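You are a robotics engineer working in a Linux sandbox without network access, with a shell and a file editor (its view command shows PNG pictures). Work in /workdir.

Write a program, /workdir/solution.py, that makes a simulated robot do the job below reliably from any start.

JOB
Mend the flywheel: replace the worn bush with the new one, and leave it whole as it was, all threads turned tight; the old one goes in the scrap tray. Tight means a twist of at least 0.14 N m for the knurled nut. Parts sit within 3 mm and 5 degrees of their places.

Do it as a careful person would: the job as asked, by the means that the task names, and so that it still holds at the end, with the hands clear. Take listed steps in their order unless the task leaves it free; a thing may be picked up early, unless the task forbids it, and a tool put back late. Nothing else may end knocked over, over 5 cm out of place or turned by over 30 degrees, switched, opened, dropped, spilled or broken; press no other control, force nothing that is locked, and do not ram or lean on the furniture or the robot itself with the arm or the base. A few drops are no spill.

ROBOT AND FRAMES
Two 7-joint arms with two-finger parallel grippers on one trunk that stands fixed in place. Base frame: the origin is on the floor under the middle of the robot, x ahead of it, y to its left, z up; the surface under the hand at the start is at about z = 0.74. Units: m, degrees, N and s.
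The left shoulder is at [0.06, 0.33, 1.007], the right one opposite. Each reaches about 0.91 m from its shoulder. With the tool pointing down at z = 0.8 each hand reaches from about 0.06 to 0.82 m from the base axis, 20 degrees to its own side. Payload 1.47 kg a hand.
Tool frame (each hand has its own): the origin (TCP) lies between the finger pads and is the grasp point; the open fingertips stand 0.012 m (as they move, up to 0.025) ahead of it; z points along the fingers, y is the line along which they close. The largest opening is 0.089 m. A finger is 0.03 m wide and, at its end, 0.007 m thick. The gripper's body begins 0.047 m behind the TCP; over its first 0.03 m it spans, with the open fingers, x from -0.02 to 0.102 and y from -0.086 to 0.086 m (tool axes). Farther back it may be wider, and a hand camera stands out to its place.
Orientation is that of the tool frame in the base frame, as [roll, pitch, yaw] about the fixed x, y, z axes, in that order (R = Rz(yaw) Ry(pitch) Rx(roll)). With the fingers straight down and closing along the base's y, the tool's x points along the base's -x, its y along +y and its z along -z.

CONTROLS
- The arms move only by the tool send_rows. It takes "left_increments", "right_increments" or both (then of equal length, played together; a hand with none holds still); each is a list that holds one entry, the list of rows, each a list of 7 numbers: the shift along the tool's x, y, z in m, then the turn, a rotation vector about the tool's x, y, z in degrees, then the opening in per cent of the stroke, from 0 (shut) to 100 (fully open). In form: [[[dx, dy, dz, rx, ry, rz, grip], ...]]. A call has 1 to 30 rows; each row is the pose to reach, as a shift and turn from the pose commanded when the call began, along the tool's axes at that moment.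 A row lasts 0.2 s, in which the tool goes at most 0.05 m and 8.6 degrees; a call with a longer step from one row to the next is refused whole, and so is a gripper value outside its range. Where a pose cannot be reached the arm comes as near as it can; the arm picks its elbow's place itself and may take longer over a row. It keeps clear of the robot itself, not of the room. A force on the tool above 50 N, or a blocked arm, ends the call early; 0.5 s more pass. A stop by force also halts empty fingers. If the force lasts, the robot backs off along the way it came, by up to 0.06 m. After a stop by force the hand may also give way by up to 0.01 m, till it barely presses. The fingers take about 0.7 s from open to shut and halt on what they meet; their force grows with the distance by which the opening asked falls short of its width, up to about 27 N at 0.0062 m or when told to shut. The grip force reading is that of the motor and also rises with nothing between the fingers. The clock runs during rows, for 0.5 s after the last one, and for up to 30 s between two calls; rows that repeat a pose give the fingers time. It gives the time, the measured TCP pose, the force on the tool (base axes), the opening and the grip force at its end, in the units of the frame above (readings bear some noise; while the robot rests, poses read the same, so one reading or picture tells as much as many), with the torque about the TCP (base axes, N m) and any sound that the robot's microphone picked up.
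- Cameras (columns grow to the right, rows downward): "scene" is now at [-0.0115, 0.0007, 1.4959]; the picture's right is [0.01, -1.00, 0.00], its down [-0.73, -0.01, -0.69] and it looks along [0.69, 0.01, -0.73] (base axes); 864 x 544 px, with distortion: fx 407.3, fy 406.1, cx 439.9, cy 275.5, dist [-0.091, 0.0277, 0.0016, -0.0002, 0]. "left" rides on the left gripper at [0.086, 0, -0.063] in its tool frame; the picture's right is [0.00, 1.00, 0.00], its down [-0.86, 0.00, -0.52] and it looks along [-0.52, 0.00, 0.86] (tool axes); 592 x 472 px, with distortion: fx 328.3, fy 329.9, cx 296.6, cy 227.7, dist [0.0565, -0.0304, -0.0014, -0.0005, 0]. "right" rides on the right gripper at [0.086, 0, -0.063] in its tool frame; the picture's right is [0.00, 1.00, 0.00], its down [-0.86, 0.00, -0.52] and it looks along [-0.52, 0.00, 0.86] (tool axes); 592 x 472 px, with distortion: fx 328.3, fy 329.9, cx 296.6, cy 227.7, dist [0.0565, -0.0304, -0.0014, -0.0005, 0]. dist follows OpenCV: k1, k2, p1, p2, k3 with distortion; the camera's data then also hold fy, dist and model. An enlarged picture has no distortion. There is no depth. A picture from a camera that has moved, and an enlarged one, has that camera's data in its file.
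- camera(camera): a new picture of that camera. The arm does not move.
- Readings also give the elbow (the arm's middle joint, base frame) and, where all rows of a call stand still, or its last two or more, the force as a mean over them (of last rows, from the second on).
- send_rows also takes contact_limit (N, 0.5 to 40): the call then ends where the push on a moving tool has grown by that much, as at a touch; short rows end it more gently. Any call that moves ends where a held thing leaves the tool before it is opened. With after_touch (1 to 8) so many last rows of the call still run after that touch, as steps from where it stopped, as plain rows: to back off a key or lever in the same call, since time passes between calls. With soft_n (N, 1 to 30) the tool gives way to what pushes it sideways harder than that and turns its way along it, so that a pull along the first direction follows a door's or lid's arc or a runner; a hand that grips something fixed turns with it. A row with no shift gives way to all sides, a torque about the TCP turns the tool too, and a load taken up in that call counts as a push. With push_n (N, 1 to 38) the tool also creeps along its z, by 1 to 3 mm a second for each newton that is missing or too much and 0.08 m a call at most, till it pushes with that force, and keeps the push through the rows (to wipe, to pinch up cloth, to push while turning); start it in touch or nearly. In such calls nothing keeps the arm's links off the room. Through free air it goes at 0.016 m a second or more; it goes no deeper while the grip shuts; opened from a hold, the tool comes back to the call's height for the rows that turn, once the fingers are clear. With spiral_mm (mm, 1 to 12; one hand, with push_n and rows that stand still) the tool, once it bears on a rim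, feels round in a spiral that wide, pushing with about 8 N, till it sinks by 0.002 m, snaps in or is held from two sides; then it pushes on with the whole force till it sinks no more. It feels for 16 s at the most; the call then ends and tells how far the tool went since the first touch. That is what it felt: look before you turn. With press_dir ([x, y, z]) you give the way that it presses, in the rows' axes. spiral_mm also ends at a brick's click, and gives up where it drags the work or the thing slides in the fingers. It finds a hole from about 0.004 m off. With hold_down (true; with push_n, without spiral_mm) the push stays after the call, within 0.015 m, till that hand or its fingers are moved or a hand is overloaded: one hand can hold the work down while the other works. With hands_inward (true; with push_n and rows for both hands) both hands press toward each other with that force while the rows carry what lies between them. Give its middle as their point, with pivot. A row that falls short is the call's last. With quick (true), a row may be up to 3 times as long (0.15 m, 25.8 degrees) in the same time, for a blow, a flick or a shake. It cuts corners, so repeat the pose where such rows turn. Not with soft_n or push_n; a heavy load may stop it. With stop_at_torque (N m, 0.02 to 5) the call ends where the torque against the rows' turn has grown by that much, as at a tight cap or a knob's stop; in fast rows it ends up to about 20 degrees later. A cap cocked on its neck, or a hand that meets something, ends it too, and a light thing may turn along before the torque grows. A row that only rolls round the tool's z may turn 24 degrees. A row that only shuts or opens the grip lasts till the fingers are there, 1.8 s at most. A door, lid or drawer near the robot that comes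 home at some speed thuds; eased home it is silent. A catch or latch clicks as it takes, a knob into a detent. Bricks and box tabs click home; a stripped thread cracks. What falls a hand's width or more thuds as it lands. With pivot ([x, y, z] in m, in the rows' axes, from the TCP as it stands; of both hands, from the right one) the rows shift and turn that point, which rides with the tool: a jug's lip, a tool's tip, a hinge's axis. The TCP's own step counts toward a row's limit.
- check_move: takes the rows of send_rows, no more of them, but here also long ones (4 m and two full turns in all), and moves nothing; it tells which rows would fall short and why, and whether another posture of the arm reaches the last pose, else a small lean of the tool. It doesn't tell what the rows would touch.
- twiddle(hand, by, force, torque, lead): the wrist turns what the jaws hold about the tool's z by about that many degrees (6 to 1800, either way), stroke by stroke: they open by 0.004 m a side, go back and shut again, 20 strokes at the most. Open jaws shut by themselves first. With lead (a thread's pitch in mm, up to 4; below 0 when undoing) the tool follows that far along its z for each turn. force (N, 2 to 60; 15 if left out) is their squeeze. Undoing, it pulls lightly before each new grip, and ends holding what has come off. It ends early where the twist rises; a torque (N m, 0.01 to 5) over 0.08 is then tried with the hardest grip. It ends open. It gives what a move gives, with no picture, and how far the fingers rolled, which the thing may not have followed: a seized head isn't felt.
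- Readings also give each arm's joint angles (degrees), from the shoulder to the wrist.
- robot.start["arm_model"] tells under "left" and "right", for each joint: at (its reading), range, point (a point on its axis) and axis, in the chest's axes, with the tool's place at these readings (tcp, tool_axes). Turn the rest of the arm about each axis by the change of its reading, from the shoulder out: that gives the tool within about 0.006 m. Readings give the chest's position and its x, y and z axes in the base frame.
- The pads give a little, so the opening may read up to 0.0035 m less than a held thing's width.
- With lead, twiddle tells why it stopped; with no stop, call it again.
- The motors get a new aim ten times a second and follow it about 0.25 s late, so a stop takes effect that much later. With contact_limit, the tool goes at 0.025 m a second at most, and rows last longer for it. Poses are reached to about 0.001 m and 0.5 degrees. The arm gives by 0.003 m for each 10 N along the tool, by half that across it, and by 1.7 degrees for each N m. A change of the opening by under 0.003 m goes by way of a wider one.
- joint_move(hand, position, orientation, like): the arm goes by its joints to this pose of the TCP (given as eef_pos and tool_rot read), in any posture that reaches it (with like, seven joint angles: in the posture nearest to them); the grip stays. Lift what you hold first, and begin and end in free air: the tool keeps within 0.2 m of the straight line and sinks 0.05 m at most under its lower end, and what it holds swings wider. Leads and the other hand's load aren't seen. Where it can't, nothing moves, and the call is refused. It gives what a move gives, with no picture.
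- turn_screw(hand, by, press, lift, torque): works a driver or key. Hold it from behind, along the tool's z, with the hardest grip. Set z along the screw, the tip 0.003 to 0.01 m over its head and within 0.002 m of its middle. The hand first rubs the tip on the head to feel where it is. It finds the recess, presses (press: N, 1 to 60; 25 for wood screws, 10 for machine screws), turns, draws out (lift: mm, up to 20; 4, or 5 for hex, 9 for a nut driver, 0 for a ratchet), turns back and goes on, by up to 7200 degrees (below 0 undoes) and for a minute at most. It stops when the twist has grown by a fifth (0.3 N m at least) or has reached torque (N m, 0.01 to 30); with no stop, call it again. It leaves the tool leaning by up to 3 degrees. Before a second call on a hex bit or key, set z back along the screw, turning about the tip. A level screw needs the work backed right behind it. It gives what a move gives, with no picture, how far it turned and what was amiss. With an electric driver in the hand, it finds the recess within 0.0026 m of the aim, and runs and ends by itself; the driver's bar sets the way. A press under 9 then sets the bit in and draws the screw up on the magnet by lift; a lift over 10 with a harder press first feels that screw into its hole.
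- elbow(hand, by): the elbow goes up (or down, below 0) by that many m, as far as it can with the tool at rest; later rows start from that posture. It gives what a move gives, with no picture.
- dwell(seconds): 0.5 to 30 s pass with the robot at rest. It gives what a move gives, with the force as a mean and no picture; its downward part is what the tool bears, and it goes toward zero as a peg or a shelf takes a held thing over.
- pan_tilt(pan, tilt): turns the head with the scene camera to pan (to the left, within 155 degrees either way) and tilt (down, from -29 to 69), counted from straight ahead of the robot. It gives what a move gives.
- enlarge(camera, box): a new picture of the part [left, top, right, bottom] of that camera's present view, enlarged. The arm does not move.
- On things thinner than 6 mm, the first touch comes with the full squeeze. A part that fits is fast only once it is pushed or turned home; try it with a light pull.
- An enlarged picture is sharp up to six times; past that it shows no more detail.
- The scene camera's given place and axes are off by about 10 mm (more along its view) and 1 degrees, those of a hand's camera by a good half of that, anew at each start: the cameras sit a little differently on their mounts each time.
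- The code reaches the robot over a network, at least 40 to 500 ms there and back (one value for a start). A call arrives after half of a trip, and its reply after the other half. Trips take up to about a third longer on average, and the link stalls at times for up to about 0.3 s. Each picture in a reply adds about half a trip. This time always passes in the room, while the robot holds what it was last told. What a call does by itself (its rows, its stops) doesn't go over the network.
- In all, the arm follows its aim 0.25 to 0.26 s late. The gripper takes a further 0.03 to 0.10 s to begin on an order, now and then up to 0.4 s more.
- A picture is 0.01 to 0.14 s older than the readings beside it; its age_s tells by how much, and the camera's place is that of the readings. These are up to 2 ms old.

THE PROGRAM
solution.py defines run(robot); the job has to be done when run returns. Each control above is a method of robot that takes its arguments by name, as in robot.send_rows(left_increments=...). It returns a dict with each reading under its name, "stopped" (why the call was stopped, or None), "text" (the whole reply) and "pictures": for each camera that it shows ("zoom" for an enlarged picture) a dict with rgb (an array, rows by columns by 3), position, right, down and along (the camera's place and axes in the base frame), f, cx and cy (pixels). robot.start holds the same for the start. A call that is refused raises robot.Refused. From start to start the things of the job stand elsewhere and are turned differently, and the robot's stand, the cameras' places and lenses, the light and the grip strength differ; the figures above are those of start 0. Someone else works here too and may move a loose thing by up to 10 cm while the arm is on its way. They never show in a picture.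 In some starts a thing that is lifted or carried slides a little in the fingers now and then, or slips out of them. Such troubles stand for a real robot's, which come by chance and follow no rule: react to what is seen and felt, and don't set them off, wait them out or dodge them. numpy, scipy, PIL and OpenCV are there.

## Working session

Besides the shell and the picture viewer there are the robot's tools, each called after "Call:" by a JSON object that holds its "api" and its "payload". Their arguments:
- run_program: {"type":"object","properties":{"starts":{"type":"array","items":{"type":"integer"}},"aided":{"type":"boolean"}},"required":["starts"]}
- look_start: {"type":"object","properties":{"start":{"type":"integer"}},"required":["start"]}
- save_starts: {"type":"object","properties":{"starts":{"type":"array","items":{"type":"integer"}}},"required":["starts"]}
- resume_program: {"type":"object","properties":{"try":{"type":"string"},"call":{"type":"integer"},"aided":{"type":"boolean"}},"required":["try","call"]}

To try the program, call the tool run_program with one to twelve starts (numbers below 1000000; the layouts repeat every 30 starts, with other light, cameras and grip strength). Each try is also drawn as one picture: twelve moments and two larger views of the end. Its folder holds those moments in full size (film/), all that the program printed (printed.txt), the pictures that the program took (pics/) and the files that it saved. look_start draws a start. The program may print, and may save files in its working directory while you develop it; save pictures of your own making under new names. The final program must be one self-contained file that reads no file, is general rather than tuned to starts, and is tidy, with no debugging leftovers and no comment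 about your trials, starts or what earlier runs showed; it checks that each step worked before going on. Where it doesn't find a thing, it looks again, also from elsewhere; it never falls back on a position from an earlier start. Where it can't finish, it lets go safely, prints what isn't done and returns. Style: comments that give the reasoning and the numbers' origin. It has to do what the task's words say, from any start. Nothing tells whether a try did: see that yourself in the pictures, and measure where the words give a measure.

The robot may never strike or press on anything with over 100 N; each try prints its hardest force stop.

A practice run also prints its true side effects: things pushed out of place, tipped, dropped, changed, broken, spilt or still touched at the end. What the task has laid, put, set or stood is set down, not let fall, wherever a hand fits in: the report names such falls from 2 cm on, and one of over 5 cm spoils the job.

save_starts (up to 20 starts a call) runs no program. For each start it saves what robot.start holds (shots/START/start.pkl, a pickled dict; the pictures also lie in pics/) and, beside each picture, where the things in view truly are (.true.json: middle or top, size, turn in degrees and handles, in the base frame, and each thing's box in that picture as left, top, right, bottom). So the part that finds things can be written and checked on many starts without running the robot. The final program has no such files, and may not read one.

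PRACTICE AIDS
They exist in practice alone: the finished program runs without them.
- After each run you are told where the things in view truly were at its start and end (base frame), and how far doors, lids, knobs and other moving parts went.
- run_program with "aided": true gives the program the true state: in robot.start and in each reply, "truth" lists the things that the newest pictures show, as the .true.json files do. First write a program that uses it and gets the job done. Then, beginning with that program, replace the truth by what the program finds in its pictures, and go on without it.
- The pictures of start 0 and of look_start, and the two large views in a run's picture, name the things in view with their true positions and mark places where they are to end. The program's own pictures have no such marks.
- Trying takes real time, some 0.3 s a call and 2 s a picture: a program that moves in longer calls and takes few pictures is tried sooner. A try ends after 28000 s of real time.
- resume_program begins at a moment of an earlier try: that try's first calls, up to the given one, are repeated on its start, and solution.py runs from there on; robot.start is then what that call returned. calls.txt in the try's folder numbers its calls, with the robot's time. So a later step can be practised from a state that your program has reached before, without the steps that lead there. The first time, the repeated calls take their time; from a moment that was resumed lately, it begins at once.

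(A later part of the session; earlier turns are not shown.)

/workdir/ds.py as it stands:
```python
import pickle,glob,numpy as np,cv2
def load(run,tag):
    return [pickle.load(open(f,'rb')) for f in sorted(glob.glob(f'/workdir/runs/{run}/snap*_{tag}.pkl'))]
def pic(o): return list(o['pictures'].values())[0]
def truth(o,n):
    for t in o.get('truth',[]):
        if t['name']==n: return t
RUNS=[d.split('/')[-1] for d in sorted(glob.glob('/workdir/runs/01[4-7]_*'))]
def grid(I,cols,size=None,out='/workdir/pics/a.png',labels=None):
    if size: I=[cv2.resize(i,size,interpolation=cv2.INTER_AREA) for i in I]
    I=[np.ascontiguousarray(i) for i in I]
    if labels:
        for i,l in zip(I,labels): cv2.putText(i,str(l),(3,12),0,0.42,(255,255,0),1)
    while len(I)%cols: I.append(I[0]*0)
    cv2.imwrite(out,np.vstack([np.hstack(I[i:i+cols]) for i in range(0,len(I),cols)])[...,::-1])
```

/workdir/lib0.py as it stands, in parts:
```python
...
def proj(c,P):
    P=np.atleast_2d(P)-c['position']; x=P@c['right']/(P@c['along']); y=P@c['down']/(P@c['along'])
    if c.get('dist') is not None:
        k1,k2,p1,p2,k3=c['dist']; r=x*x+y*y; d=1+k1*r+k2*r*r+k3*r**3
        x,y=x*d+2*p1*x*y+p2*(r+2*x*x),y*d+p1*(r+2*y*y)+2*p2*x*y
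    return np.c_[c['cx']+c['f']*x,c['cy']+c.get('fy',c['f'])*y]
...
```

Call:
{"api": "run_program", "payload": {"starts": [4], "aided": true}}

```text
start 4: the program ran to its end; ended at 9 s after 7 calls; force stops 0; side effects: none; picture: runs/018_start4/film.png
truly, at the start (base frame, m): new bush middle [0.547, -0.236, 0.757], turned -179.0 degrees; spoked wheel middle [0.667, -0.203, 0.804], turned -90.0 degrees; clutch ring middle [0.667, -0.203, 0.824], turned -90.0 degrees; knurled nut middle [0.667, -0.203, 0.836], turned -90.0 degrees; scrap top [0.614, -0.016, 0.744], turned -159.0 degrees; scrap tray middle [0.614, -0.016, 0.751], turned -159.0 degrees; form slice middle [0.569, 0.177, 0.75], turned -94.0 degrees; finial middle [0.677, 0.092, 0.751], turned -90.0 degrees; form slice middle [0.674, 0.177, 0.75], turned -87.0 degrees
truly, at the end (base frame, m): new bush middle [0.547, -0.236, 0.757], turned -179.0 degrees; spoked wheel middle [0.667, -0.203, 0.804], turned -90.0 degrees; clutch ring middle [0.667, -0.203, 0.824], turned -90.0 degrees; knurled nut middle [0.667, -0.203, 0.836], turned -90.0 degrees; worn bush middle [0.667, -0.203, 0.802], turned -90.0 degrees; scrap top [0.614, -0.016, 0.744], turned -159.0 degrees; scrap tray middle [0.614, -0.016, 0.751], turned -159.0 degrees; flywheel leaflet middle [0.893, -0.132, 0.873], turned -87.0 degrees; finial middle [0.677, 0.092, 0.751], turned -90.0 degrees
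 t 7.0 [ 0.5486 -0.2988  0.9492] [-179.7, 50.0, -169.7] F [-0.2  0.  -0.9] M [-0.04, -0.06, -0.02] gap 0.0887 0.0 []
 t 8.6 [ 0.552  -0.2999  0.8602] [179.4, 54.9, -170.7] F [-1.4  0.   0.2] M [0.02, 0.0, 0.03] gap 0.0887 0.1 []
```

```bash
cd /workdir; python3 - <<'E'
from ds import *
import lib0
# orthographic resample on the vertical plane through the axis, 8 px/mm
I=[]
for o in load('018_start4','sidez'):
    c=pic(o); w=np.array([0.667,-0.203,0]); d=w-c['position']; d[2]=0; d/=np.linalg.norm(d); s=np.array([d[1],-d[0],0])
    U,Z=np.meshgrid(np.arange(-75,45,1/7)/1000,np.arange(850,735,-1/7)/1000)
    P=w+U[...,None]*s+Z[...,None]*[0,0,1]; uv=lib0.proj(c,P.reshape(-1,3)).reshape(*U.shape,2).astype(np.float32)
    im=cv2.remap(c['rgb'],uv[...,0],uv[...,1],cv2.INTER_CUBIC); im=(255*(im/255)**0.6).astype(np.uint8)
    for z in range(740,851,10): y=(850-z)*7; im[y,::6]=(255,0,0); cv2.putText(im,str(z),(2,y),0,0.4,(255,255,0))
    for u in range(-70,41,10): x=(u+75)*7; im[::6,x]=(255,0,0); cv2.putText(im,str(u),(x,12),0,0.4,(255,255,0))
    I.append(im); print(c['position'])
grid(I,2)
E
```

```text
[ 0.4524 -0.3171  0.8261]
[ 0.4524 -0.3171  0.8261]
```

View /workdir/pics/a.png

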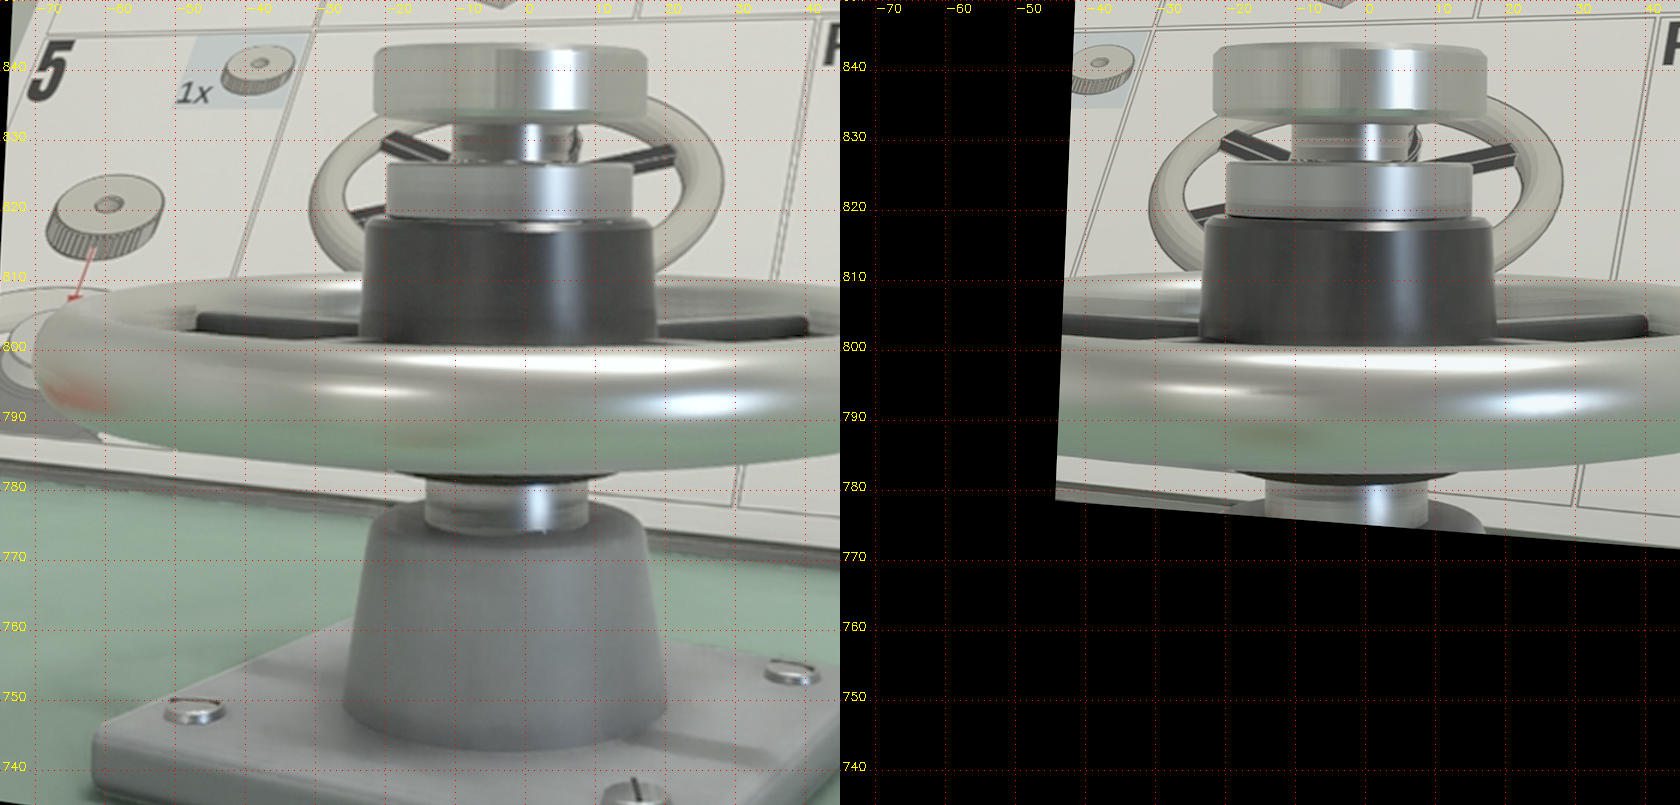

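```bash
cd /workdir; mkdir -p src; cat > src/v0.py <<'E'
import numpy as np, cv2
from scipy.optimize import least_squares
from scipy.spatial.transform import Rotation as Rot
MM=0.001
UP=np.array([0,0,1.])
def unit(v): return v/np.maximum(np.linalg.norm(v,axis=-1,keepdims=True),1e-12)
def across(axis):
    e=unit(np.cross(axis,[0,1,0] if abs(axis[1])<0.9 else [1,0,0])); return e,np.cross(axis,e)
def tip(gap): return np.interp(gap,[0,.02,.036,.044,.055,.07,.089],[.025,.0252,.0244,.0238,.0219,.0187,.0124])
class Shape:
    def __init__(s,tubes,bore,circles,rim=None):
        s.tubes=np.array(tubes)*MM; s.bore=bore*MM; s.circles=np.array(circles)*MM; s.rim=None if rim is None else np.array(rim)*MM
    def outline(s,foot,axis,eye,step=2*MM):
        e1,e2=across(axis); P=[];T=[];L=[]
        def circle(r,h,step=step):
            t=np.linspace(0,2*np.pi,max(16,int(2*np.pi*r/step)),endpoint=False)[:,None]
            return foot+h*axis+r*(np.cos(t)*e1+np.sin(t)*e2),np.cos(t)*e2-np.sin(t)*e1
        for r,h in s.circles:
            p,t=circle(r,h);P.append(p);T.append(t)
        d=eye-foot; d=d-(d@axis)*axis; dist=np.linalg.norm(d); d=unit(d)
        for r,h0,h1 in s.tubes:
            k=min(r/dist,1); h=np.arange(h0+step/2,h1,step)[:,None]
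            for sg in(-1,1):
                P.append(foot+h*axis+r*(k*d+sg*np.sqrt(1-k*k)*np.cross(axis,d)));T.append(0*h+axis)
        if s.rim is not None:
            r,h,th=s.rim; p,t=circle(r,h,2*step); v=eye-p; v=v-np.sum(v*t,1,keepdims=True)*t; k=th/np.linalg.norm(v,axis=1,keepdims=True); v=unit(v)
            for sg in(-1,1): P.append(p+th*(k*v+sg*np.sqrt(1-k*k)*np.cross(t,v)));T.append(t)
        L=np.concatenate([np.full(len(p),i) for i,p in enumerate(P)])
        P=np.vstack(P);T=np.vstack(T); ok=~s.hides(P,foot,axis,eye)
        return P[ok],T[ok],L[ok]
    def hides(s,P,foot,axis,eye):
        Q=P[:,None]-foot+unit(eye-P)[:,None]*(np.geomspace(1,70,28)*MM)[:,None]
        h=Q@axis; r=np.sqrt(np.maximum(np.sum(Q*Q,-1)-h*h,0)); ins=np.zeros(h.shape,bool)
        for R,h0,h1 in s.tubes: ins|=(r<R-0.2*MM)&(r>s.bore+0.3*MM)&(h>h0-1e-9)&(h<h1)
        if s.rim is not None: ins|=np.hypot(r-s.rim[0],h-s.rim[1])<s.rim[2]-0.5*MM
        return ins.any(1)
class View:
    def __init__(s,pic,tool=None):
        s.rgb=pic['rgb']; s.p0=np.array(pic['position'],float); s.R0=np.column_stack([pic['right'],pic['down'],pic['along']]).astype(float)
        s.f=np.array([pic['f'],pic.get('fy',pic['f'])]); s.c=np.array([pic['cx'],pic['cy']]); s.dist=np.array(pic.get('dist',np.zeros(5)),float); s.tool=tool; s.correct(np.zeros(6)); s._e={}
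    def correct(s,fix):
        s.eye=s.p0+s.R0@fix[:3]; s.R=s.R0@Rot.from_rotvec(fix[3:6]).as_matrix(); s.fs=1+(fix[6] if len(fix)>6 else 0); return s
    def project(s,P):
        q=(P-s.eye)@s.R; z=np.maximum(q[...,2],1e-3); x=q[...,0]/z;y=q[...,1]/z;k1,k2,p1,p2,_=s.dist;r=np.minimum(x*x+y*y,2);d=1+k1*r+k2*r*r
        return np.stack([x*d+2*p1*x*y+p2*(r+2*x*x),y*d+p1*(r+2*y*y)+2*p2*x*y],-1)*s.f*s.fs+s.c
    def scale(s,p): return s.f[0]/((p-s.eye)@s.R[:,2])
    def sees(s,P):
        uv=s.project(P); ok=np.all((uv>2)&(uv<np.array(s.rgb.shape[1::-1])-3),-1)
        if s.tool is not None:
            p,R,gap=s.tool; a=(P-p)@R; d=(s.eye-p)@R-a; t=tip(gap)
            for sg in(-1,1):
              for lo,hi in(([-.016,gap/2-.0003,-.1],[.016,gap/2+.009,t+.001]),([-.017,gap/2+.001,-.1],[.017,gap/2+.03,t-.035])):
                m=np.array([1,sg,1]); t0=(np.array(lo)*m-a)/d;t1=(np.array(hi)*m-a)/d
                ok&=np.maximum(np.minimum(t0,t1).max(-1),0)>np.maximum(t0,t1).min(-1)
        return ok
    def grads(s,sig):
        im=cv2.GaussianBlur(np.sqrt(s.rgb.astype(np.float32)+4),(0,0),sig)
        return [cv2.Sobel(im,-1,*d,ksize=3)*(sig/8) for d in((1,0),(0,1))]
    def edges(s,sig):
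        sig=max(1.,round(sig*2)/2)
        if sig not in s._e:
            gx,gy=s.grads(sig); s._e[sig]=np.dstack([(gx*gx-gy*gy).sum(2),2*(gx*gy).sum(2),(gx*gx+gy*gy).sum(2)])
        return s._e[sig]
    def outline(s,shape,foot,axis,step=2*MM):
        P,T,L=shape.outline(foot,axis,s.eye,step); ok=s.sees(P); P=P[ok];T=T[ok]
        t=unit(s.project(P+1e-4*T)-s.project(P)); s.L=L[ok]
        return P,np.c_[t[:,1],-t[:,0]]
def sample(im,uv):
    uv=uv.astype(np.float32); return cv2.remap(im,uv[...,0],uv[...,1],cv2.INTER_LINEAR)
G0=0.25
def agree(E,n):
    return (E[...,0]*(n[:,0]**2-n[:,1]**2)+E[...,1]*2*n[:,0]*n[:,1])/(E[...,2]+G0**2)
def score(v,shape,foot,axis,shifts=np.zeros((1,3)),blur=0.6*MM):
    P,n=v.outline(shape,foot,axis)
    if len(P)<12: return np.zeros(len(shifts))
    return agree(sample(v.edges(blur*v.scale(foot)),v.project(P+shifts[:,None])),n).mean(1)
def lattice(r,step,rz=0):
    g=[np.arange(-int(a/step),int(a/step)+1)*step for a in(r,r,rz)]; return np.stack(np.meshgrid(*g),-1).reshape(-1,3)
def match(v,shape,foot,axis,reach):
    P,n=v.outline(shape,foot,axis); sc=v.scale(foot); k=max(2.,reach*sc); o=np.linspace(-k,k,21); uv=v.project(P)
    E=sample(v.edges(0.3*MM*sc),uv[None]+o[:,None,None]*n)
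    g=np.sqrt(np.maximum(E[...,2]+E[...,0]*(n[:,0]**2-n[:,1]**2)+E[...,1]*2*n[:,0]*n[:,1],0)/2)
    a,b,c=g[:-2],g[1:-1],g[2:]; w=np.where((b>a)&(b>=c),np.maximum(agree(E,n)[1:-1],0),0)*np.exp(-(o[1:-1,None]/k)**2)
    i=(w*np.sqrt(b)).argmax(0); j=np.arange(len(P)); a,b,c=a[i,j],b[i,j],c[i,j]
    off=o[i+1]+0.5*(a-c)/np.minimum(a-2*b+c,-1e-9)*(o[1]-o[0]); w=w[i,j]; off=np.where(w>0,off,0)
    v.off=off/sc
    return P,n,uv+off[:,None]*n,np.sqrt(w)/max(1.,0.3*MM*sc)
def refine(views,shape,foot,axis,free,reaches=(2,1.2,0.8)):
    free=np.array(free,float); x0=foot.copy();a0=axis.copy()
    for reach in reaches:
        M=[(v,)+match(v,shape,foot,axis,reach*MM) for v in views]; e=np.array(across(axis))
        def pose(x): R=Rot.from_rotvec(np.radians(x[3:])@e).as_matrix(); return foot+x[:3]*MM,R
        def res(x):
            c,R=pose(x)
            r=np.concatenate([np.sum((v.project((P-foot)@R.T+c)-uv)*n,1)*w for v,P,n,uv,w in M])
            r=np.sign(r)*np.sqrt(np.log1p((r/0.5)**2))
            return np.r_[r,np.r_[(c-x0)/MM,np.degrees(e@(R@axis-a0))]/free]
        foot,R=pose(least_squares(res,np.zeros(5),method='lm',max_nfev=60).x); axis=R@axis
    return foot,axis,np.mean([score(v,shape,foot,axis)[0] for v in views])
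NUT=Shape([(9,0,6),(19.7,6,16)],4.5,[(19.6,16),(5,16),(19.7,6),(9,0),(5,0)])
RING=Shape([(18,0,8)],6.8,[(17.8,8),(7.3,8),(18,0),(7.3,0)])
BUSH=Shape([(17.5,0,4),(11,4,35)],6.8,[(17.5,0),(17.5,4),(11,35),(7.5,35),(7.5,0)])
WHEEL=Shape([(26,0,6),(21.5,6,32)],12,[(21,32),(12.5,32)],(60,12,7))
def draw(v,shape,foot,axis,im=None,z=1):
    if im is None: im=cv2.resize(v.rgb,None,fx=z,fy=z,interpolation=cv2.INTER_CUBIC)
    for u in v.project(v.outline(shape,foot,axis)[0]): cv2.circle(im,tuple(np.round((u+.5)*z-.5).astype(int)),1,(255,0,255),-1)
    return im
E
cat > t_cal.py <<'E'
import sys; sys.path.insert(0,'src')
from v0 import *; from ds import *
CAM=np.array([0.086,0,-0.063]); s_,c_=0.5187,0.855; CR=np.array([[0,1,0],[-c_,0,-s_],[-s_,0,c_]]).T
def mk(o,gap):
    p=pic(o); Rc=np.column_stack([p['right'],p['down'],p['along']]); R=Rc@MOUNT[1].T
    return View(p,(p['position']-R@MOUNT[0],R,gap))
def setrun(run):
    global MOUNT
    import json
    j=json.load(open(f'runs/{run}/pics/000_right.json')); Rc=np.column_stack([j['right'],j['down'],j['along']]); MOUNT=(CAM,np.diag([-1.,1,-1])@Rc)
def calib(V,w,nf=6):
    items=[(NUT,0.828),(WHEEL,0.788)]; M=[]
    for v in V:
        sh=lattice(0.015,0.001); s=sum(score(v,S,np.r_[w[:2],z],UP,sh,0.8*MM) for S,z in items); d=sh[s.argmax()]
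        for k,(S,z) in enumerate(items):
            f,a,q=refine([v],S,np.r_[w[:2],z]+d,UP,[9,9,3,.3,.3]); M.append((k,v,f,a))
    x=np.r_[np.zeros(nf),0,0,0,0,0]
    def foot(x,k): return np.r_[w[:2]+x[nf+2*k:nf+2*k+2],items[k][1]+k*x[-1]]
    for it in range(3):
        MM_=[]
        for k,v,f,a in M:
            if it: f,a=foot(x,k),UP
            P,n,uv,wt=match(v,items[k][0],f,a,0.8*MM); MM_.append((k,v,P-f,n,uv,wt,v.L,v.off))
        def res(x):
            for v in V: v.correct(x[:nf])
            return np.concatenate([np.sum((v.project(P+foot(x,k))-uv)*n,1)*wt for k,v,P,n,uv,wt,_,_ in MM_])
        r=least_squares(res,x,loss='cauchy',f_scale=0.5,x_scale=1e-3); x=r.x; res(x)
    return x,np.median(abs(r.fun))
if __name__=='__main__':
    np.set_printoptions(precision=2,suppress=True,linewidth=200); C={}
    for run in RUNS:
        setrun(run); O=load(run,'cal'); w=np.array(truth(O[0],'knurled nut')['centre']); V=[mk(o,0.089) for o in O]
        x7,m7=calib(V,w,7); V=[mk(o,0.089) for o in O]
        x,m=calib(V,w); C[run]=x[:6]; print(run,x*1000,round(m,3),'f',round(x7[6]*1000,1),round(m7,3))
        if run==RUNS[3]:
            grid([draw(v,WHEEL,np.r_[w[:2]+x[8:10],.788+x[10]],UP,draw(v,NUT,np.r_[w[:2]+x[6:8],.828],UP)) for v in [V[i] for i in (0,2,3,4,5,8)]],3)
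    pickle.dump(C,open('cal.pkl','wb'))
E
time python3 t_cal.py
```

```text
014_start29 [-0.07 -3.76  4.01 -6.55  0.58  1.67 -0.64  0.75  1.3   1.09 -2.82] 0.056 f -66.1 0.058
015_start5 [  0.31  -4.56   3.72 -14.98   3.2    3.5    0.14   0.61  -0.06   0.53  -0.15] 0.117 f -33.0 0.102
016_start12 [-0.05  1.45  0.31  3.05  2.25 -0.32  0.31 -0.22  0.22 -0.27  1.15] 0.111 f -11.2 0.114
016_start15 [-6.51 -3.71 -5.12 10.17  4.45 -9.07  0.32  0.06 -0.07  0.07  1.34] 0.175 f -7.6 0.151
016_start19 [-0.96 -3.47 -0.34 -6.55 -3.44  5.99 -0.03  0.53  0.77  0.54 -0.68] 0.118 f 11.5 0.13
016_start23 [-8.75  0.46  8.53 -7.36  9.54 -0.12  0.06  0.34  1.14  0.26 -1.46] 0.101 f -30.6 0.081
016_start26 [-2.47 -0.82 -0.   -4.53  4.29 -8.24  0.82 -0.07  0.5  -0.16  1.39] 0.162 f -0.9 0.164
016_start4 [ -3.51   4.86  -3.04  11.31   0.27 -11.74   0.44   0.82   1.2    0.97   1.37] 0.137 f 17.9 0.149
017_start16 [ -3.54   7.98   1.05   1.88  -3.43 -11.54   0.5    0.02   0.15   0.05   2.24] 0.088 f -5.8 0.083
017_start22 [ 0.61 10.86 -0.75 22.74  8.66 -2.02  0.09  0.11  0.46  0.34 -0.4 ] 0.046 f -52.9 0.045
017_start25 [-1.28 -5.49 -2.48 -8.27  1.5  -7.5  -0.17  0.56 -0.41  0.76  1.29] 0.114 f 1.8 0.117
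017_start27 [ 4.54 -1.74 -0.77 -5.08  2.45 -5.23  0.9   0.1   0.61  0.14  1.47] 0.168 f -4.5 0.167
017_start3 [  1.35   2.07   4.13 -14.38  10.95 -10.    -0.28   0.11  -0.36  -0.06   0.48] 0.097 f -6.8 0.098
017_start31 [-3.44  2.54  0.2  -7.47 -5.24 -1.49  0.41  0.17  0.17  0.09  1.57] 0.163 f -0.4 0.164
017_start32 [-1.95  6.26 -0.01  5.16  3.29 19.13  0.51 -0.    1.02  0.11  1.12] 0.149 f -3.8 0.138
017_start34 [-6.15  5.72 -4.29  5.05 -0.63  3.18 -0.08  0.32 -0.19  0.1   0.05] 0.098 f -19.4 0.095
017_start43 [-3.83 -8.54  2.25 -5.79  1.05  1.38  0.47  0.64  1.31  0.42 -0.99] 0.094 f -30.9 0.099
017_start48 [ 5.81 13.09  5.51 47.63 -0.55 18.56  0.89 -0.15  1.16  0.09 -2.39] 0.03 f -39.5 0.038
017_start59 [ 3.23  2.27 -1.12 -7.35  2.28  2.02  0.39  0.14  0.3  -0.21  1.75] 0.129 f 8.6 0.136
017_start8 [ 6.85 -5.51  2.97 -9.25 -0.08  0.39  0.33  0.    0.16 -0.43 -0.61] 0.064 f -21.0 0.055
real	1m3.445s
user	1m24.934s
sys	0m1.055s
```

View /workdir/pics/a.png

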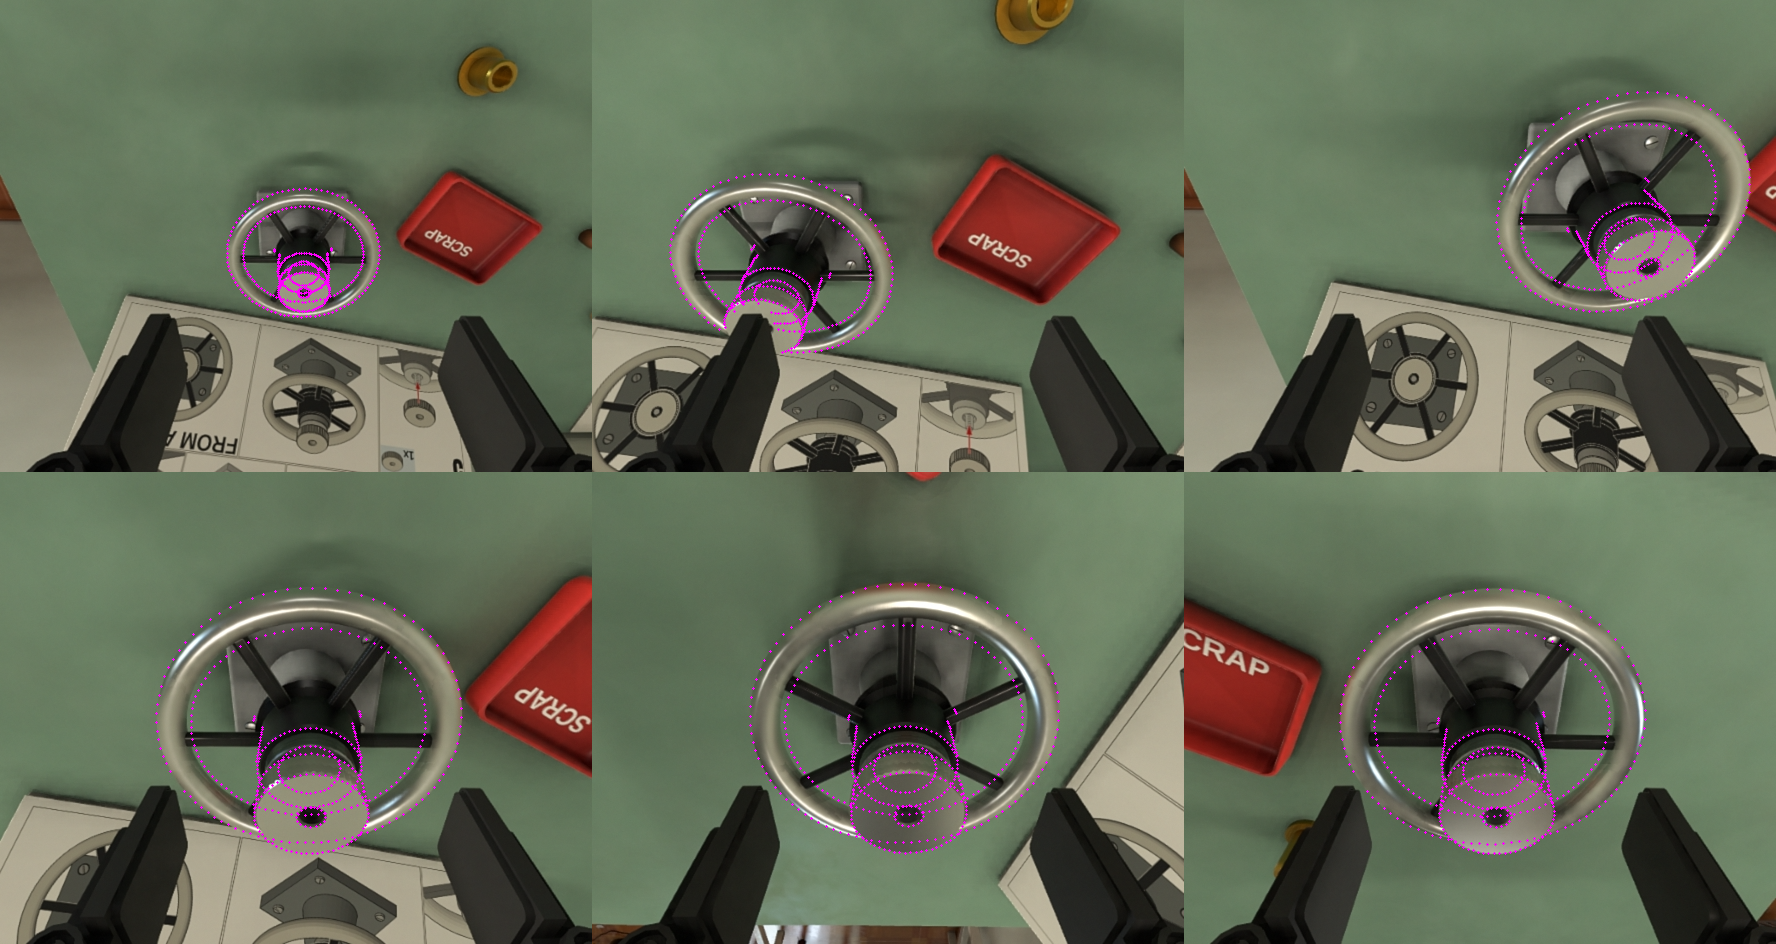

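```bash
cd /workdir; python3 - <<'E'
from ds import *
I=[pic(load(r,t)[k])['rgb'] for r,t,k in [('017_start31','wheelhoverz',0),('017_start31','wheelheldz',0),('017_start31','wheelsphoverz',0),('017_start31','nutheldz',1),('017_start31','ringheldz',0),('017_start31','newhoverz',0)]]
I=[(255*(i/255)**0.55).astype(np.uint8) for i in I]
grid(I,3)
E
```

```text
(no output)
```

View /workdir/pics/a.png

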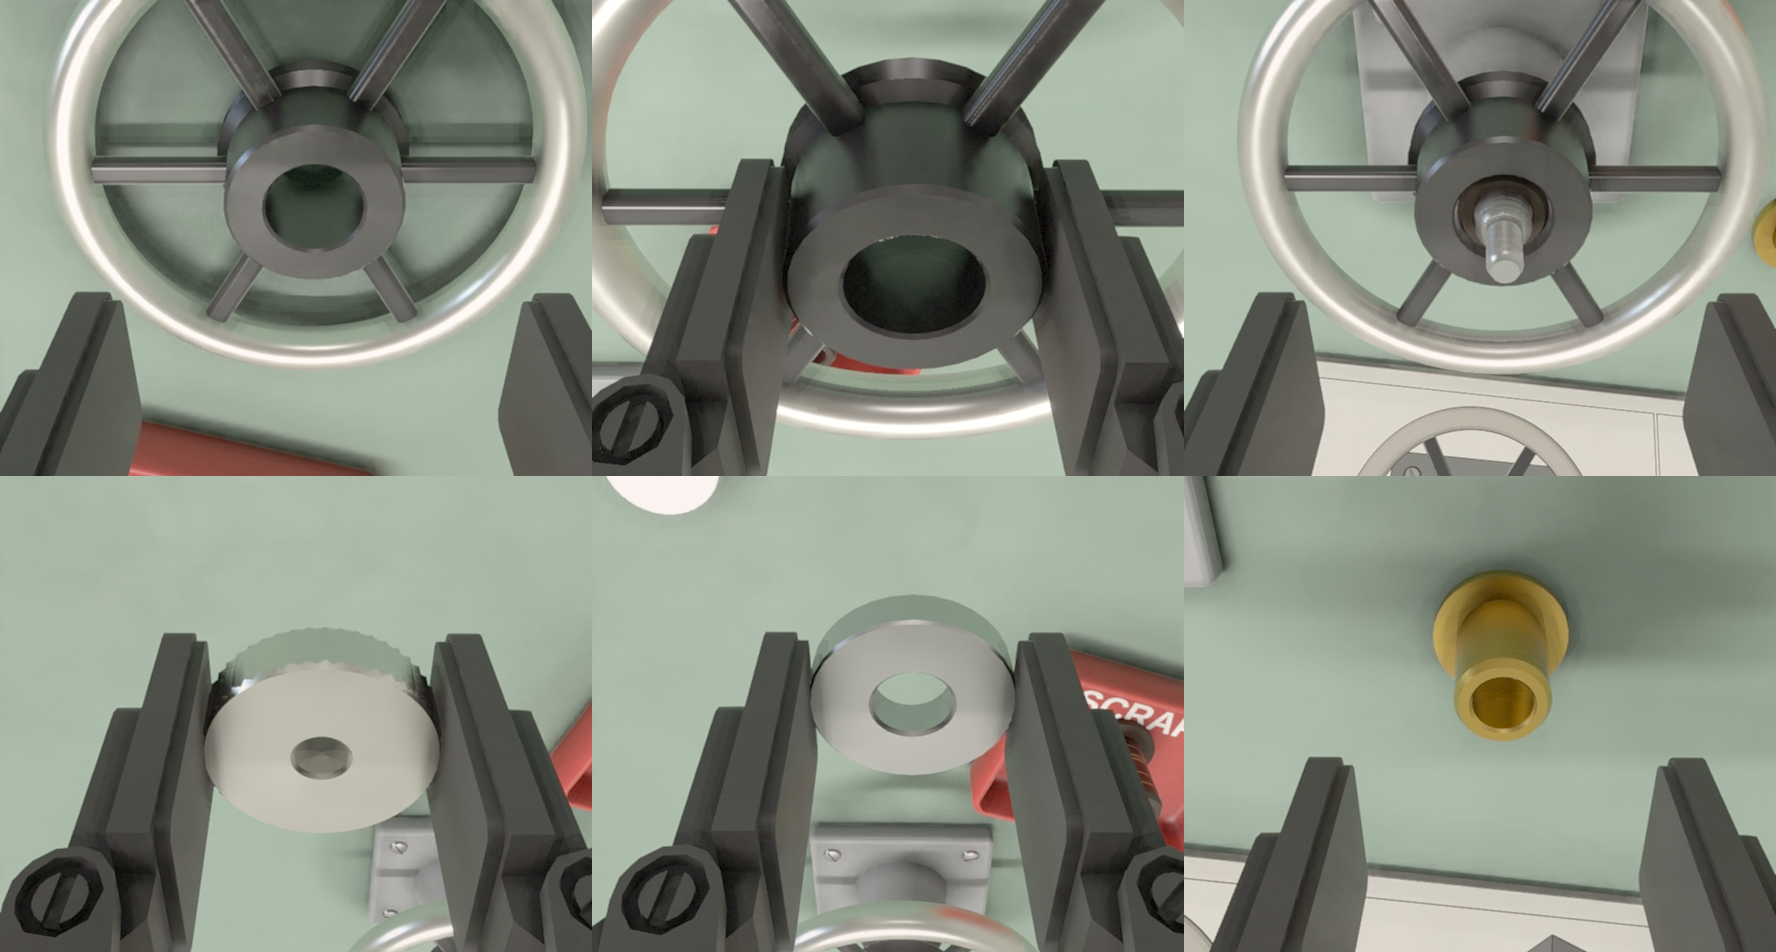

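```bash
cd /workdir; cat > src/v1.py <<'E'
import numpy as np, cv2
from scipy.optimize import least_squares
from scipy.spatial.transform import Rotation as Rot
from v0 import MM,UP,unit,tip,sample,agree,lattice
import v0
def turn(axis,deg): return Rot.from_rotvec(np.radians(deg)*np.asarray(axis,float)).as_matrix()
class Shape:
    def __init__(s,tubes,bore,circles,spokes=None,rim=None):
        s.tubes=np.array(tubes)*MM; s.bore=bore*MM; s.circles=np.array(circles)*MM; s.spokes=None if spokes is None else np.array(spokes)*MM;s.rim=None if rim is None else np.array(rim)*MM
    def outline(s,eye,step=2*MM):
        "in the part's own frame"
        P=[];T=[]
        for r,h in s.circles:
            t=np.linspace(0,2*np.pi,max(20,int(2*np.pi*r/step)),endpoint=False)
            P.append(np.c_[r*np.cos(t),r*np.sin(t),0*t+h]);T.append(np.c_[-np.sin(t),np.cos(t),0*t])
        rods=[(r,np.zeros(3),UP,h0,h1) for r,h0,h1 in s.tubes]
        if s.spokes is not None:
            r,h,r0,r1=s.spokes
            rods+=[(r,h*UP,turn(UP,60*k)[:,0],r0,r1) for k in range(6)]
        for r,o,ax,h0,h1 in rods:
            d=eye-o; d=d-(d@ax)*ax; k=min(r/np.linalg.norm(d),1); d=unit(d); h=np.arange(h0+step/2,h1,step)[:,None]
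            for sg in(-1,1):
                P.append(o+h*ax+r*(k*d+sg*np.sqrt(1-k*k)*np.cross(ax,d)));T.append(0*h+ax*sg)
        L=np.concatenate([np.full(len(p),i) for i,p in enumerate(P)])
        P=np.vstack(P);T=np.vstack(T)
        Q=P[:,None]+unit(eye-P)[:,None]*(np.geomspace(1.5,70,28)*MM)[:,None]
        h=Q[...,2]; r=np.hypot(Q[...,0],Q[...,1]); ins=np.zeros(h.shape,bool)
        for R,h0,h1 in s.tubes: ins|=(r<R-0.2*MM)&(r>s.bore+0.3*MM)&(h>h0)&(h<h1)
        if s.rim is not None: ins|=np.hypot(r-s.rim[0],h-s.rim[1])<s.rim[2]+0.5*MM
        ok=~ins.any(1)
        return P[ok],T[ok],L[ok]
class View(v0.View):
    def outline(s,shape,foot,R,step=2*MM):
        P,T,L=shape.outline((s.eye-foot)@R,step); P=P@R.T+foot; T=T@R.T; ok=s.sees(P); P=P[ok];T=T[ok]
        t=unit(s.project(P+1e-4*T)-s.project(P)); s.L=L[ok]
        return P,np.c_[t[:,1],-t[:,0]]
score=v0.score; match=v0.match; draw=v0.draw
def refine(views,shape,foot,R,free,reaches=(2,1.2,0.8)):
    free=np.array(free,float); x0=foot.copy();R0=R.copy()
    for reach in reaches:
        J=[];r=[]
        for v in views:
            P,n,uv,w=match(v,shape,foot,R,reach*MM); u0=v.project(P)
            D=[e*MM for e in np.eye(3)]+[np.cross(e,P-foot)*np.radians(1) for e in np.eye(3)]
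            J.append(np.stack([np.sum((v.project(P+0.1*d)-u0)*n,1)*10*w for d in D],1)); r.append(np.sum((uv-u0)*n,1)*w)
        J=np.vstack(J);r=np.concatenate(r); x=np.zeros(6); gone=np.r_[(foot-x0)/MM,Rot.from_matrix(R@R0.T).as_rotvec(degrees=True)]
        for it in range(8):
            w=1/(0.25+(r-J@x)**2)
            x=np.linalg.solve(J.T@(J*w[:,None])+np.diag(free**-2),J.T@(w*r)-gone/free**2)
        foot=foot+x[:3]*MM; R=Rot.from_rotvec(x[3:],degrees=True).as_matrix()@R
    return foot,R,np.mean([score(v,shape,foot,R)[0] for v in views])
I3=np.eye(3)
NUT=Shape([(9,0,6),(19.7,6,16)],4.5,[(19.6,16),(5,16),(19.7,6),(9,0),(5,0)])
RING=Shape([(18,0,8)],6.8,[(17.8,8),(7.5,8),(18,0),(7.3,0)])
BUSH=Shape([(17.5,0,4),(11,4,35)],6.8,[(17.5,0),(17.5,4),(11,34),(7.3,35),(7.5,0)])
WHEEL=Shape([(26,0,3),(21.5,3,32)],12,[(21,31.5),(12,32),(26,0),(26,3)],(3,13,27,52),(60,13,7))
WHOLE=Shape([(26,48,51),(21.5,51,80),(18,80,88),(19.7,94,104)],0,[(19.6,104),(5,104)],(3,61,27,52),(60,61,7))
E
cat > t_cal.py <<'E'
import sys; sys.path.insert(0,'src')
from v1 import *; from ds import *
import json
CAM=np.array([0.086,0,-0.063]); MOUNT=[None]
def mk(o,gap):
    p=pic(o); Rc=np.column_stack([p['right'],p['down'],p['along']]); R=Rc@MOUNT[0].T
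    return View(p,(p['position']-R@CAM,R,gap))
def setrun(run):
    j=json.load(open(f'runs/{run}/pics/000_right.json')); Rc=np.column_stack([j['right'],j['down'],j['along']]); MOUNT[0]=np.diag([-1.,1,-1])@Rc
def calib(V,w,nf=6,S=WHOLE):
    w=np.r_[w[:2],0.74]; M=[]; R0=turn(UP,30)
    for v in V:
        sh=lattice(0.015,0.001,0.008); s=score(v,S,w,R0,sh,0.8*MM); d=sh[s.argmax()]
        M.append((v,)+refine([v],S,w+d,R0,[9,9,9,1,1,2])[:2])
    x=np.zeros(nf+6)
    def place(x,P):
        lo=(P[:,2]<0.08)[:,None]
        return P@turn(UP,30+np.degrees(x[nf+2])).T+w+np.r_[x[nf:nf+2],0]+lo*x[nf+3:nf+6]
    for it in range(3):
        MM_=[]
        for v,f,R in M:
            if it: f,R=w+np.r_[x[nf:nf+2],0],turn(UP,30+np.degrees(x[nf+2]))
            P,n,uv,wt=match(v,S,f,R,1.0*MM); MM_.append((v,(P-f)@R,n,uv,wt,v.L))
        def res(x):
            for v in V: v.correct(x[:nf])
            return np.concatenate([np.sum((v.project(place(x,P))-uv)*n,1)*wt for v,P,n,uv,wt,_ in MM_])
        r=least_squares(res,x,loss='cauchy',f_scale=0.5,x_scale=1e-3); x=r.x; res(x)
    st=[(L,np.sum((uv-v.project(place(x,P)))*n,1)/v.scale(w+P)/MM,wt) for v,P,n,uv,wt,L in MM_]
    return x,np.median(abs(r.fun)),[np.concatenate(a) for a in zip(*st)]
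if __name__=='__main__':
    np.set_printoptions(precision=2,suppress=True,linewidth=200); C={}; ST=[]
    for run in RUNS:
        setrun(run); O=load(run,'cal'); w=np.array(truth(O[0],'knurled nut')['centre']); V=[mk(o,0.089) for o in O]
        x7,m7,_=calib(V,w,7); V=[mk(o,0.089) for o in O]
        x,m,st=calib(V,w); ST.append(st); C[run]=x; print(run,x*1000,round(m,3),'f',round(x7[6]*1000,1))
    pickle.dump(C,open('cal.pkl','wb'))
    L,o,w=[np.concatenate(a) for a in zip(*ST)]
    print([(int(l),round(float(np.median(o[(L==l)&(w>0.3)])),2),round(float(np.mean(w[L==l])),2)) for l in np.unique(L)])
E
time python3 t_cal.py
```

```text
014_start29 [ 0.4  -1.05  8.9  -2.82 -2.75  4.59  0.49  0.47  1.68 -0.17  0.09  0.19] 0.422 f -1.0
015_start5 [ 0.05 -2.3   6.16 -7.61  3.69 -2.5   0.16  0.52  0.06  0.03  0.07  0.22] 0.412 f -3.6
016_start12 [ 0.26  2.78  0.45  8.56  0.59  1.36  0.36 -0.25 -0.98 -0.14  0.02  0.21] 0.381 f -7.2
016_start15 [-6.5  -3.35 -5.05 11.61  4.85 -8.5   0.21  0.14  1.8  -0.22  0.03  0.01] 0.409 f 1.5
016_start19 [-0.86 -1.04  1.08  4.66 -4.6   2.13 -0.09  0.51  1.49 -0.   -0.01  0.31] 0.362 f -3.1
016_start23 [-8.52  2.89 10.67  2.95  8.95  0.72  0.01  0.22  0.67 -0.06  0.18  0.29] 0.407 f -9.9
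016_start26 [-2.36 -0.19  0.59 -3.65  4.05 -6.05  0.38 -0.22  2.35  0.03  0.04  0.38] 0.362 f -1.4
016_start4 [-3.36  3.87 -4.16  6.29 -0.93 -8.93  0.34  0.67  1.42 -0.06  0.17  0.37] 0.42 f -3.1
017_start16 [-5.48  5.44 -2.46 -8.82  6.69 -4.08  0.44  0.2   0.06 -0.14  0.08  0.33] 0.405 f -7.0
017_start22 [ 3.42  5.55 -7.65  0.35 -1.91 -2.03  0.25  0.36  0.81 -0.12  0.18  0.18] 0.486 f -14.9
017_start25 [-1.05 -4.31 -2.16 -4.55  0.05 -6.   -0.27  0.65  3.45 -0.18  0.04  0.32] 0.331 f -6.1
017_start27 [ 4.74 -1.61 -0.41 -5.56  1.74 -3.14  0.74  0.11  0.07 -0.09  0.12  0.2 ] 0.494 f -8.4
017_start3 [ 1.56  4.04  6.29 -7.35 12.9   6.46 -0.26  0.01  0.07 -0.2  -0.08  0.19] 0.425 f -9.3
017_start31 [-3.26  2.9   0.58 -6.69 -6.23 -1.43  0.26  0.09  0.91 -0.1   0.1   0.26] 0.41 f -6.2
017_start32 [-2.02  5.87  0.08  2.3   3.66 16.17  0.52  0.04  1.25 -0.05  0.04  0.43] 0.438 f 1.4
017_start34 [-7.56  2.95 -7.41 -8.05  5.24  4.72  0.07  0.46 -0.39 -0.13 -0.06  0.26] 0.418 f -10.0
017_start43 [-3.93 -6.98  4.19 -0.69  3.01 -0.8   0.55  0.41  0.49 -0.04  0.22 -0.17] 0.393 f 15.0
017_start48 [ 4.13  2.79 18.14  0.98  4.68  3.11 -0.43  0.02  2.36 -0.11  0.18  0.17] 0.484 f -3.4
017_start59 [  3.2    1.15  -0.91 -14.72   2.42   6.04   0.08  -0.03  -1.49   0.05   0.05  -0.  ] 0.37 f -3.7
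017_start8 [ 5.95 -3.6   5.49 -5.09  4.51 -3.49  0.08 -0.06  0.41  0.21  0.05  0.11] 0.372 f -5.8
[(0, 0.14, 0.74), (1, 0.4, 0.76), (2, 1.29, 0.14), (3, 1.26, 0.08), (4, -0.26, 0.57), (5, -0.25, 0.59), (6, 0.03, 0.82), (7, 0.12, 0.84), (8, -0.12, 0.67), (9, -0.11, 0.73), (10, -0.21, 0.88), (11, -0.21, 0.84), (12, -0.16, 0.9), (13, -0.18, 0.91), (14, -0.24, 0.75), (15, -0.21, 0.81), (16, -0.24, 0.88), (17, -0.18, 0.89), (18, -0.19, 0.93), (19, -0.2, 0.91), (20, -0.15, 0.89), (21, -0.39, 0.84)]
real	2m6.754s
user	2m3.940s
sys	0m21.683s
```

```bash
cd /workdir; export OMP_NUM_THREADS=1 OPENBLAS_NUM_THREADS=1; python3 - <<'E'
s=open('t_cal.py').read()
s=s.replace("r=least_squares(res,x,loss='cauchy',f_scale=0.5,x_scale=1e-3); x=r.x; res(x)","""r0=res(x); J=np.stack([(res(x+1e-4*e)-r0)/1e-4 for e in np.eye(len(x))],1); d=0*x
        for k in range(12):
            ww=1/((0.25 if it or k>3 else 1e4)+(r0+J@d)**2); d=-np.linalg.solve(J.T@(J*ww[:,None]),J.T@(ww*r0))
        x=x+d; rr=res(x)""").replace("abs(r.fun)","abs(rr)")
open('t_cal.py','w').write(s)
E
sed -i 's/\[(19.6,104),(5,104)\],(3,61,27,52)/[(19.5,104),(4.6,104)],(3.2,61.2,27,52)/; s/WHOLE=Shape(\[(26,48,51),(21.5,51,80)/WHOLE=Shape([(21.7,51,80)/' src/v1.py; sed -i 's/for run in RUNS:/for run in RUNS[:int(sys.argv[1])]:/' t_cal.py; time python3 t_cal.py 5
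```

```text
014_start29 [ 0.25 -1.48  8.87 -4.29 -2.1   5.04  0.45  0.49  1.16 -0.11  0.05 -0.24] 0.278 f -1.1
015_start5 [ 0.19 -2.67  5.9  -8.98  2.72 -2.18  0.34  0.43 -1.65 -0.14  0.1  -0.09] 0.247 f 2.1
016_start12 [ 0.17  2.4   0.28  7.46  0.81  2.66  0.35 -0.32 -2.35 -0.1   0.07 -0.28] 0.28 f 0.0
016_start15 [-6.54 -2.98 -4.92 13.45  4.67 -8.57  0.03  0.18  2.2  -0.1  -0.08 -0.24] 0.262 f -4.4
016_start19 [-0.74 -1.39  0.89  3.63 -5.41  2.91 -0.02  0.54  0.35 -0.06 -0.04 -0.14] 0.271 f 1.9
[(0, 0.14, 0.74), (1, 0.09, 0.89), (2, -0.19, 0.55), (3, -0.14, 0.59), (4, -0.0, 0.82), (5, 0.05, 0.87), (6, -0.1, 0.65), (7, -0.21, 0.71), (8, -0.06, 0.92), (9, -0.0, 0.83), (10, 0.02, 0.91), (11, 0.04, 0.91), (12, -0.02, 0.74), (13, -0.03, 0.86), (14, -0.0, 0.89), (15, -0.01, 0.91), (16, -0.04, 0.92), (17, 0.03, 0.93), (18, -0.03, 0.91), (19, -0.08, 0.91)]
real	0m26.846s
user	0m23.119s
sys	0m4.673s
```

```bash
cd /workdir; export OMP_NUM_THREADS=1 OPENBLAS_NUM_THREADS=1; sed -i 's/\[(19.5,104),(4.6,104)\],(3.2,61.2,27,52)/[(19.4,104),(4.6,104)],(3.2,61,27,52)/' src/v1.py; python3 t_cal.py 30 | tail -1 | cut -c1-100; cat > t2.py <<'E'
from t_cal import *
C=pickle.load(open('cal.pkl','rb')); np.set_printoptions(precision=2,suppress=True,linewidth=200)
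X=np.array(list(C.values()))*1000; print(X.mean(0),X.std(0))
for run in RUNS[:3]:
    setrun(run); O=load(run,'cal'); w=np.array(truth(O[0],'knurled nut')['centre']); x=C[run]; f0=np.r_[w[:2]+x[6:8],.74]
    out=[]
    for o in O:
        v=mk(o,0.089).correct(x[:6]); f,R,q=refine([v],WHOLE,f0,turn(UP,30),[9,9,.01,.01,.01,2]); out.append(np.r_[(f-f0)[:2]*1000,q])
    print(np.array(out).T)
# mean rectified picture of parts, on their top planes
def rect(v,c,r=0.026,k=8):
    g=np.arange(-r,r,MM/k); X,Y=np.meshgrid(g,g); return sample(v.rgb,v.project(c+np.stack([Y,X,0*X],-1)))
I=[]
for run in ['017_start31','016_start12']:
  setrun(run); x=C[run]
  for tag,n,S,H,gap in [('nuthoverz','knurled nut',NUT,16,.065),('ringhoverz','clutch ring',RING,8,.06),('newhoverz','new bush',BUSH,35,.05),('wheelhoverz','spoked wheel',WHEEL,32,.065)]:
    o=load(run,tag)[0]; v=mk(o,gap).correct(x[:6]); t=np.array(truth(o,n)['centre']); f0=np.r_[t[:2],.74]
    f,R,q=refine([v],S,f0,turn(UP,30),[9,9,.01,.01,.01,2]); print(tag,(f-f0)*1000,q)
    im=(255*(rect(v,f+H*MM*UP)/255)**.6).astype(np.uint8)
    for r in (5,10,15,20):
        for a in np.arange(0,6.28,0.26): im[int(208+8*r*np.sin(a)+.5),int(208+8*r*np.cos(a)+.5)]=(255,0,0)
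    I.append(im)
grid(I,4)
E
python3 t2.py
```

```text
[(0, 0.13, 0.75), (1, 0.03, 0.87), (2, -0.14, 0.57), (3, -0.15, 0.59), (4, 0.0, 0.8), (5, 0.05, 0.82
[-1.01  0.4   1.55 -2.95  2.09  0.37  0.18  0.2  -0.04 -0.05  0.04 -0.11] [4.14 3.51 6.23 6.62 4.45 5.9  0.32 0.28 1.37 0.06 0.06 0.12]
[[ 0.04 -0.1  -0.13 -0.08 -0.76 -0.01  0.08  0.1  -0.09]
 [ 0.22  0.02  0.15 -0.13 -0.14  0.11  0.22  0.18 -0.09]
 [ 0.73  0.75  0.73  0.77  0.75  0.75  0.81  0.76  0.8 ]]
[[-0.01 -0.03 -0.04 -0.01 -0.18 -0.03 -0.17  0.16 -0.14]
 [ 0.06  0.19  0.1  -0.03  0.08  0.19  0.14  0.06  0.05]
 [ 0.75  0.75  0.74  0.76  0.79  0.77  0.83  0.75  0.79]]
[[ 0.2  -0.01 -0.31 -0.17 -0.11 -0.12  0.16  0.14 -0.04]
 [-0.16  0.29  0.12 -0.18  0.08  0.22  0.22  0.03 -0.03]
 [ 0.7   0.74  0.7   0.79  0.77  0.73  0.77  0.78  0.75]]
nuthoverz [ 0.99 -0.03 -0.  ] 0.9073243356449756
ringhoverz [ 0.47 -0.05 -0.  ] 0.8387683065073366
newhoverz [-0.02  0.13 -0.  ] 0.8600384951725161
wheelhoverz [-0.12  0.57 -0.  ] 0.6330728811367107
nuthoverz [ 0.65  0.26 -0.  ] 0.9053241835047049
ringhoverz [-0.19 -0.24 -0.  ] 0.8618239329048664
newhoverz [-0.09  0.04 -0.  ] 0.8838775828569856
wheelhoverz [-0.1  -0.75 -0.  ] 0.6143278802721027
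```

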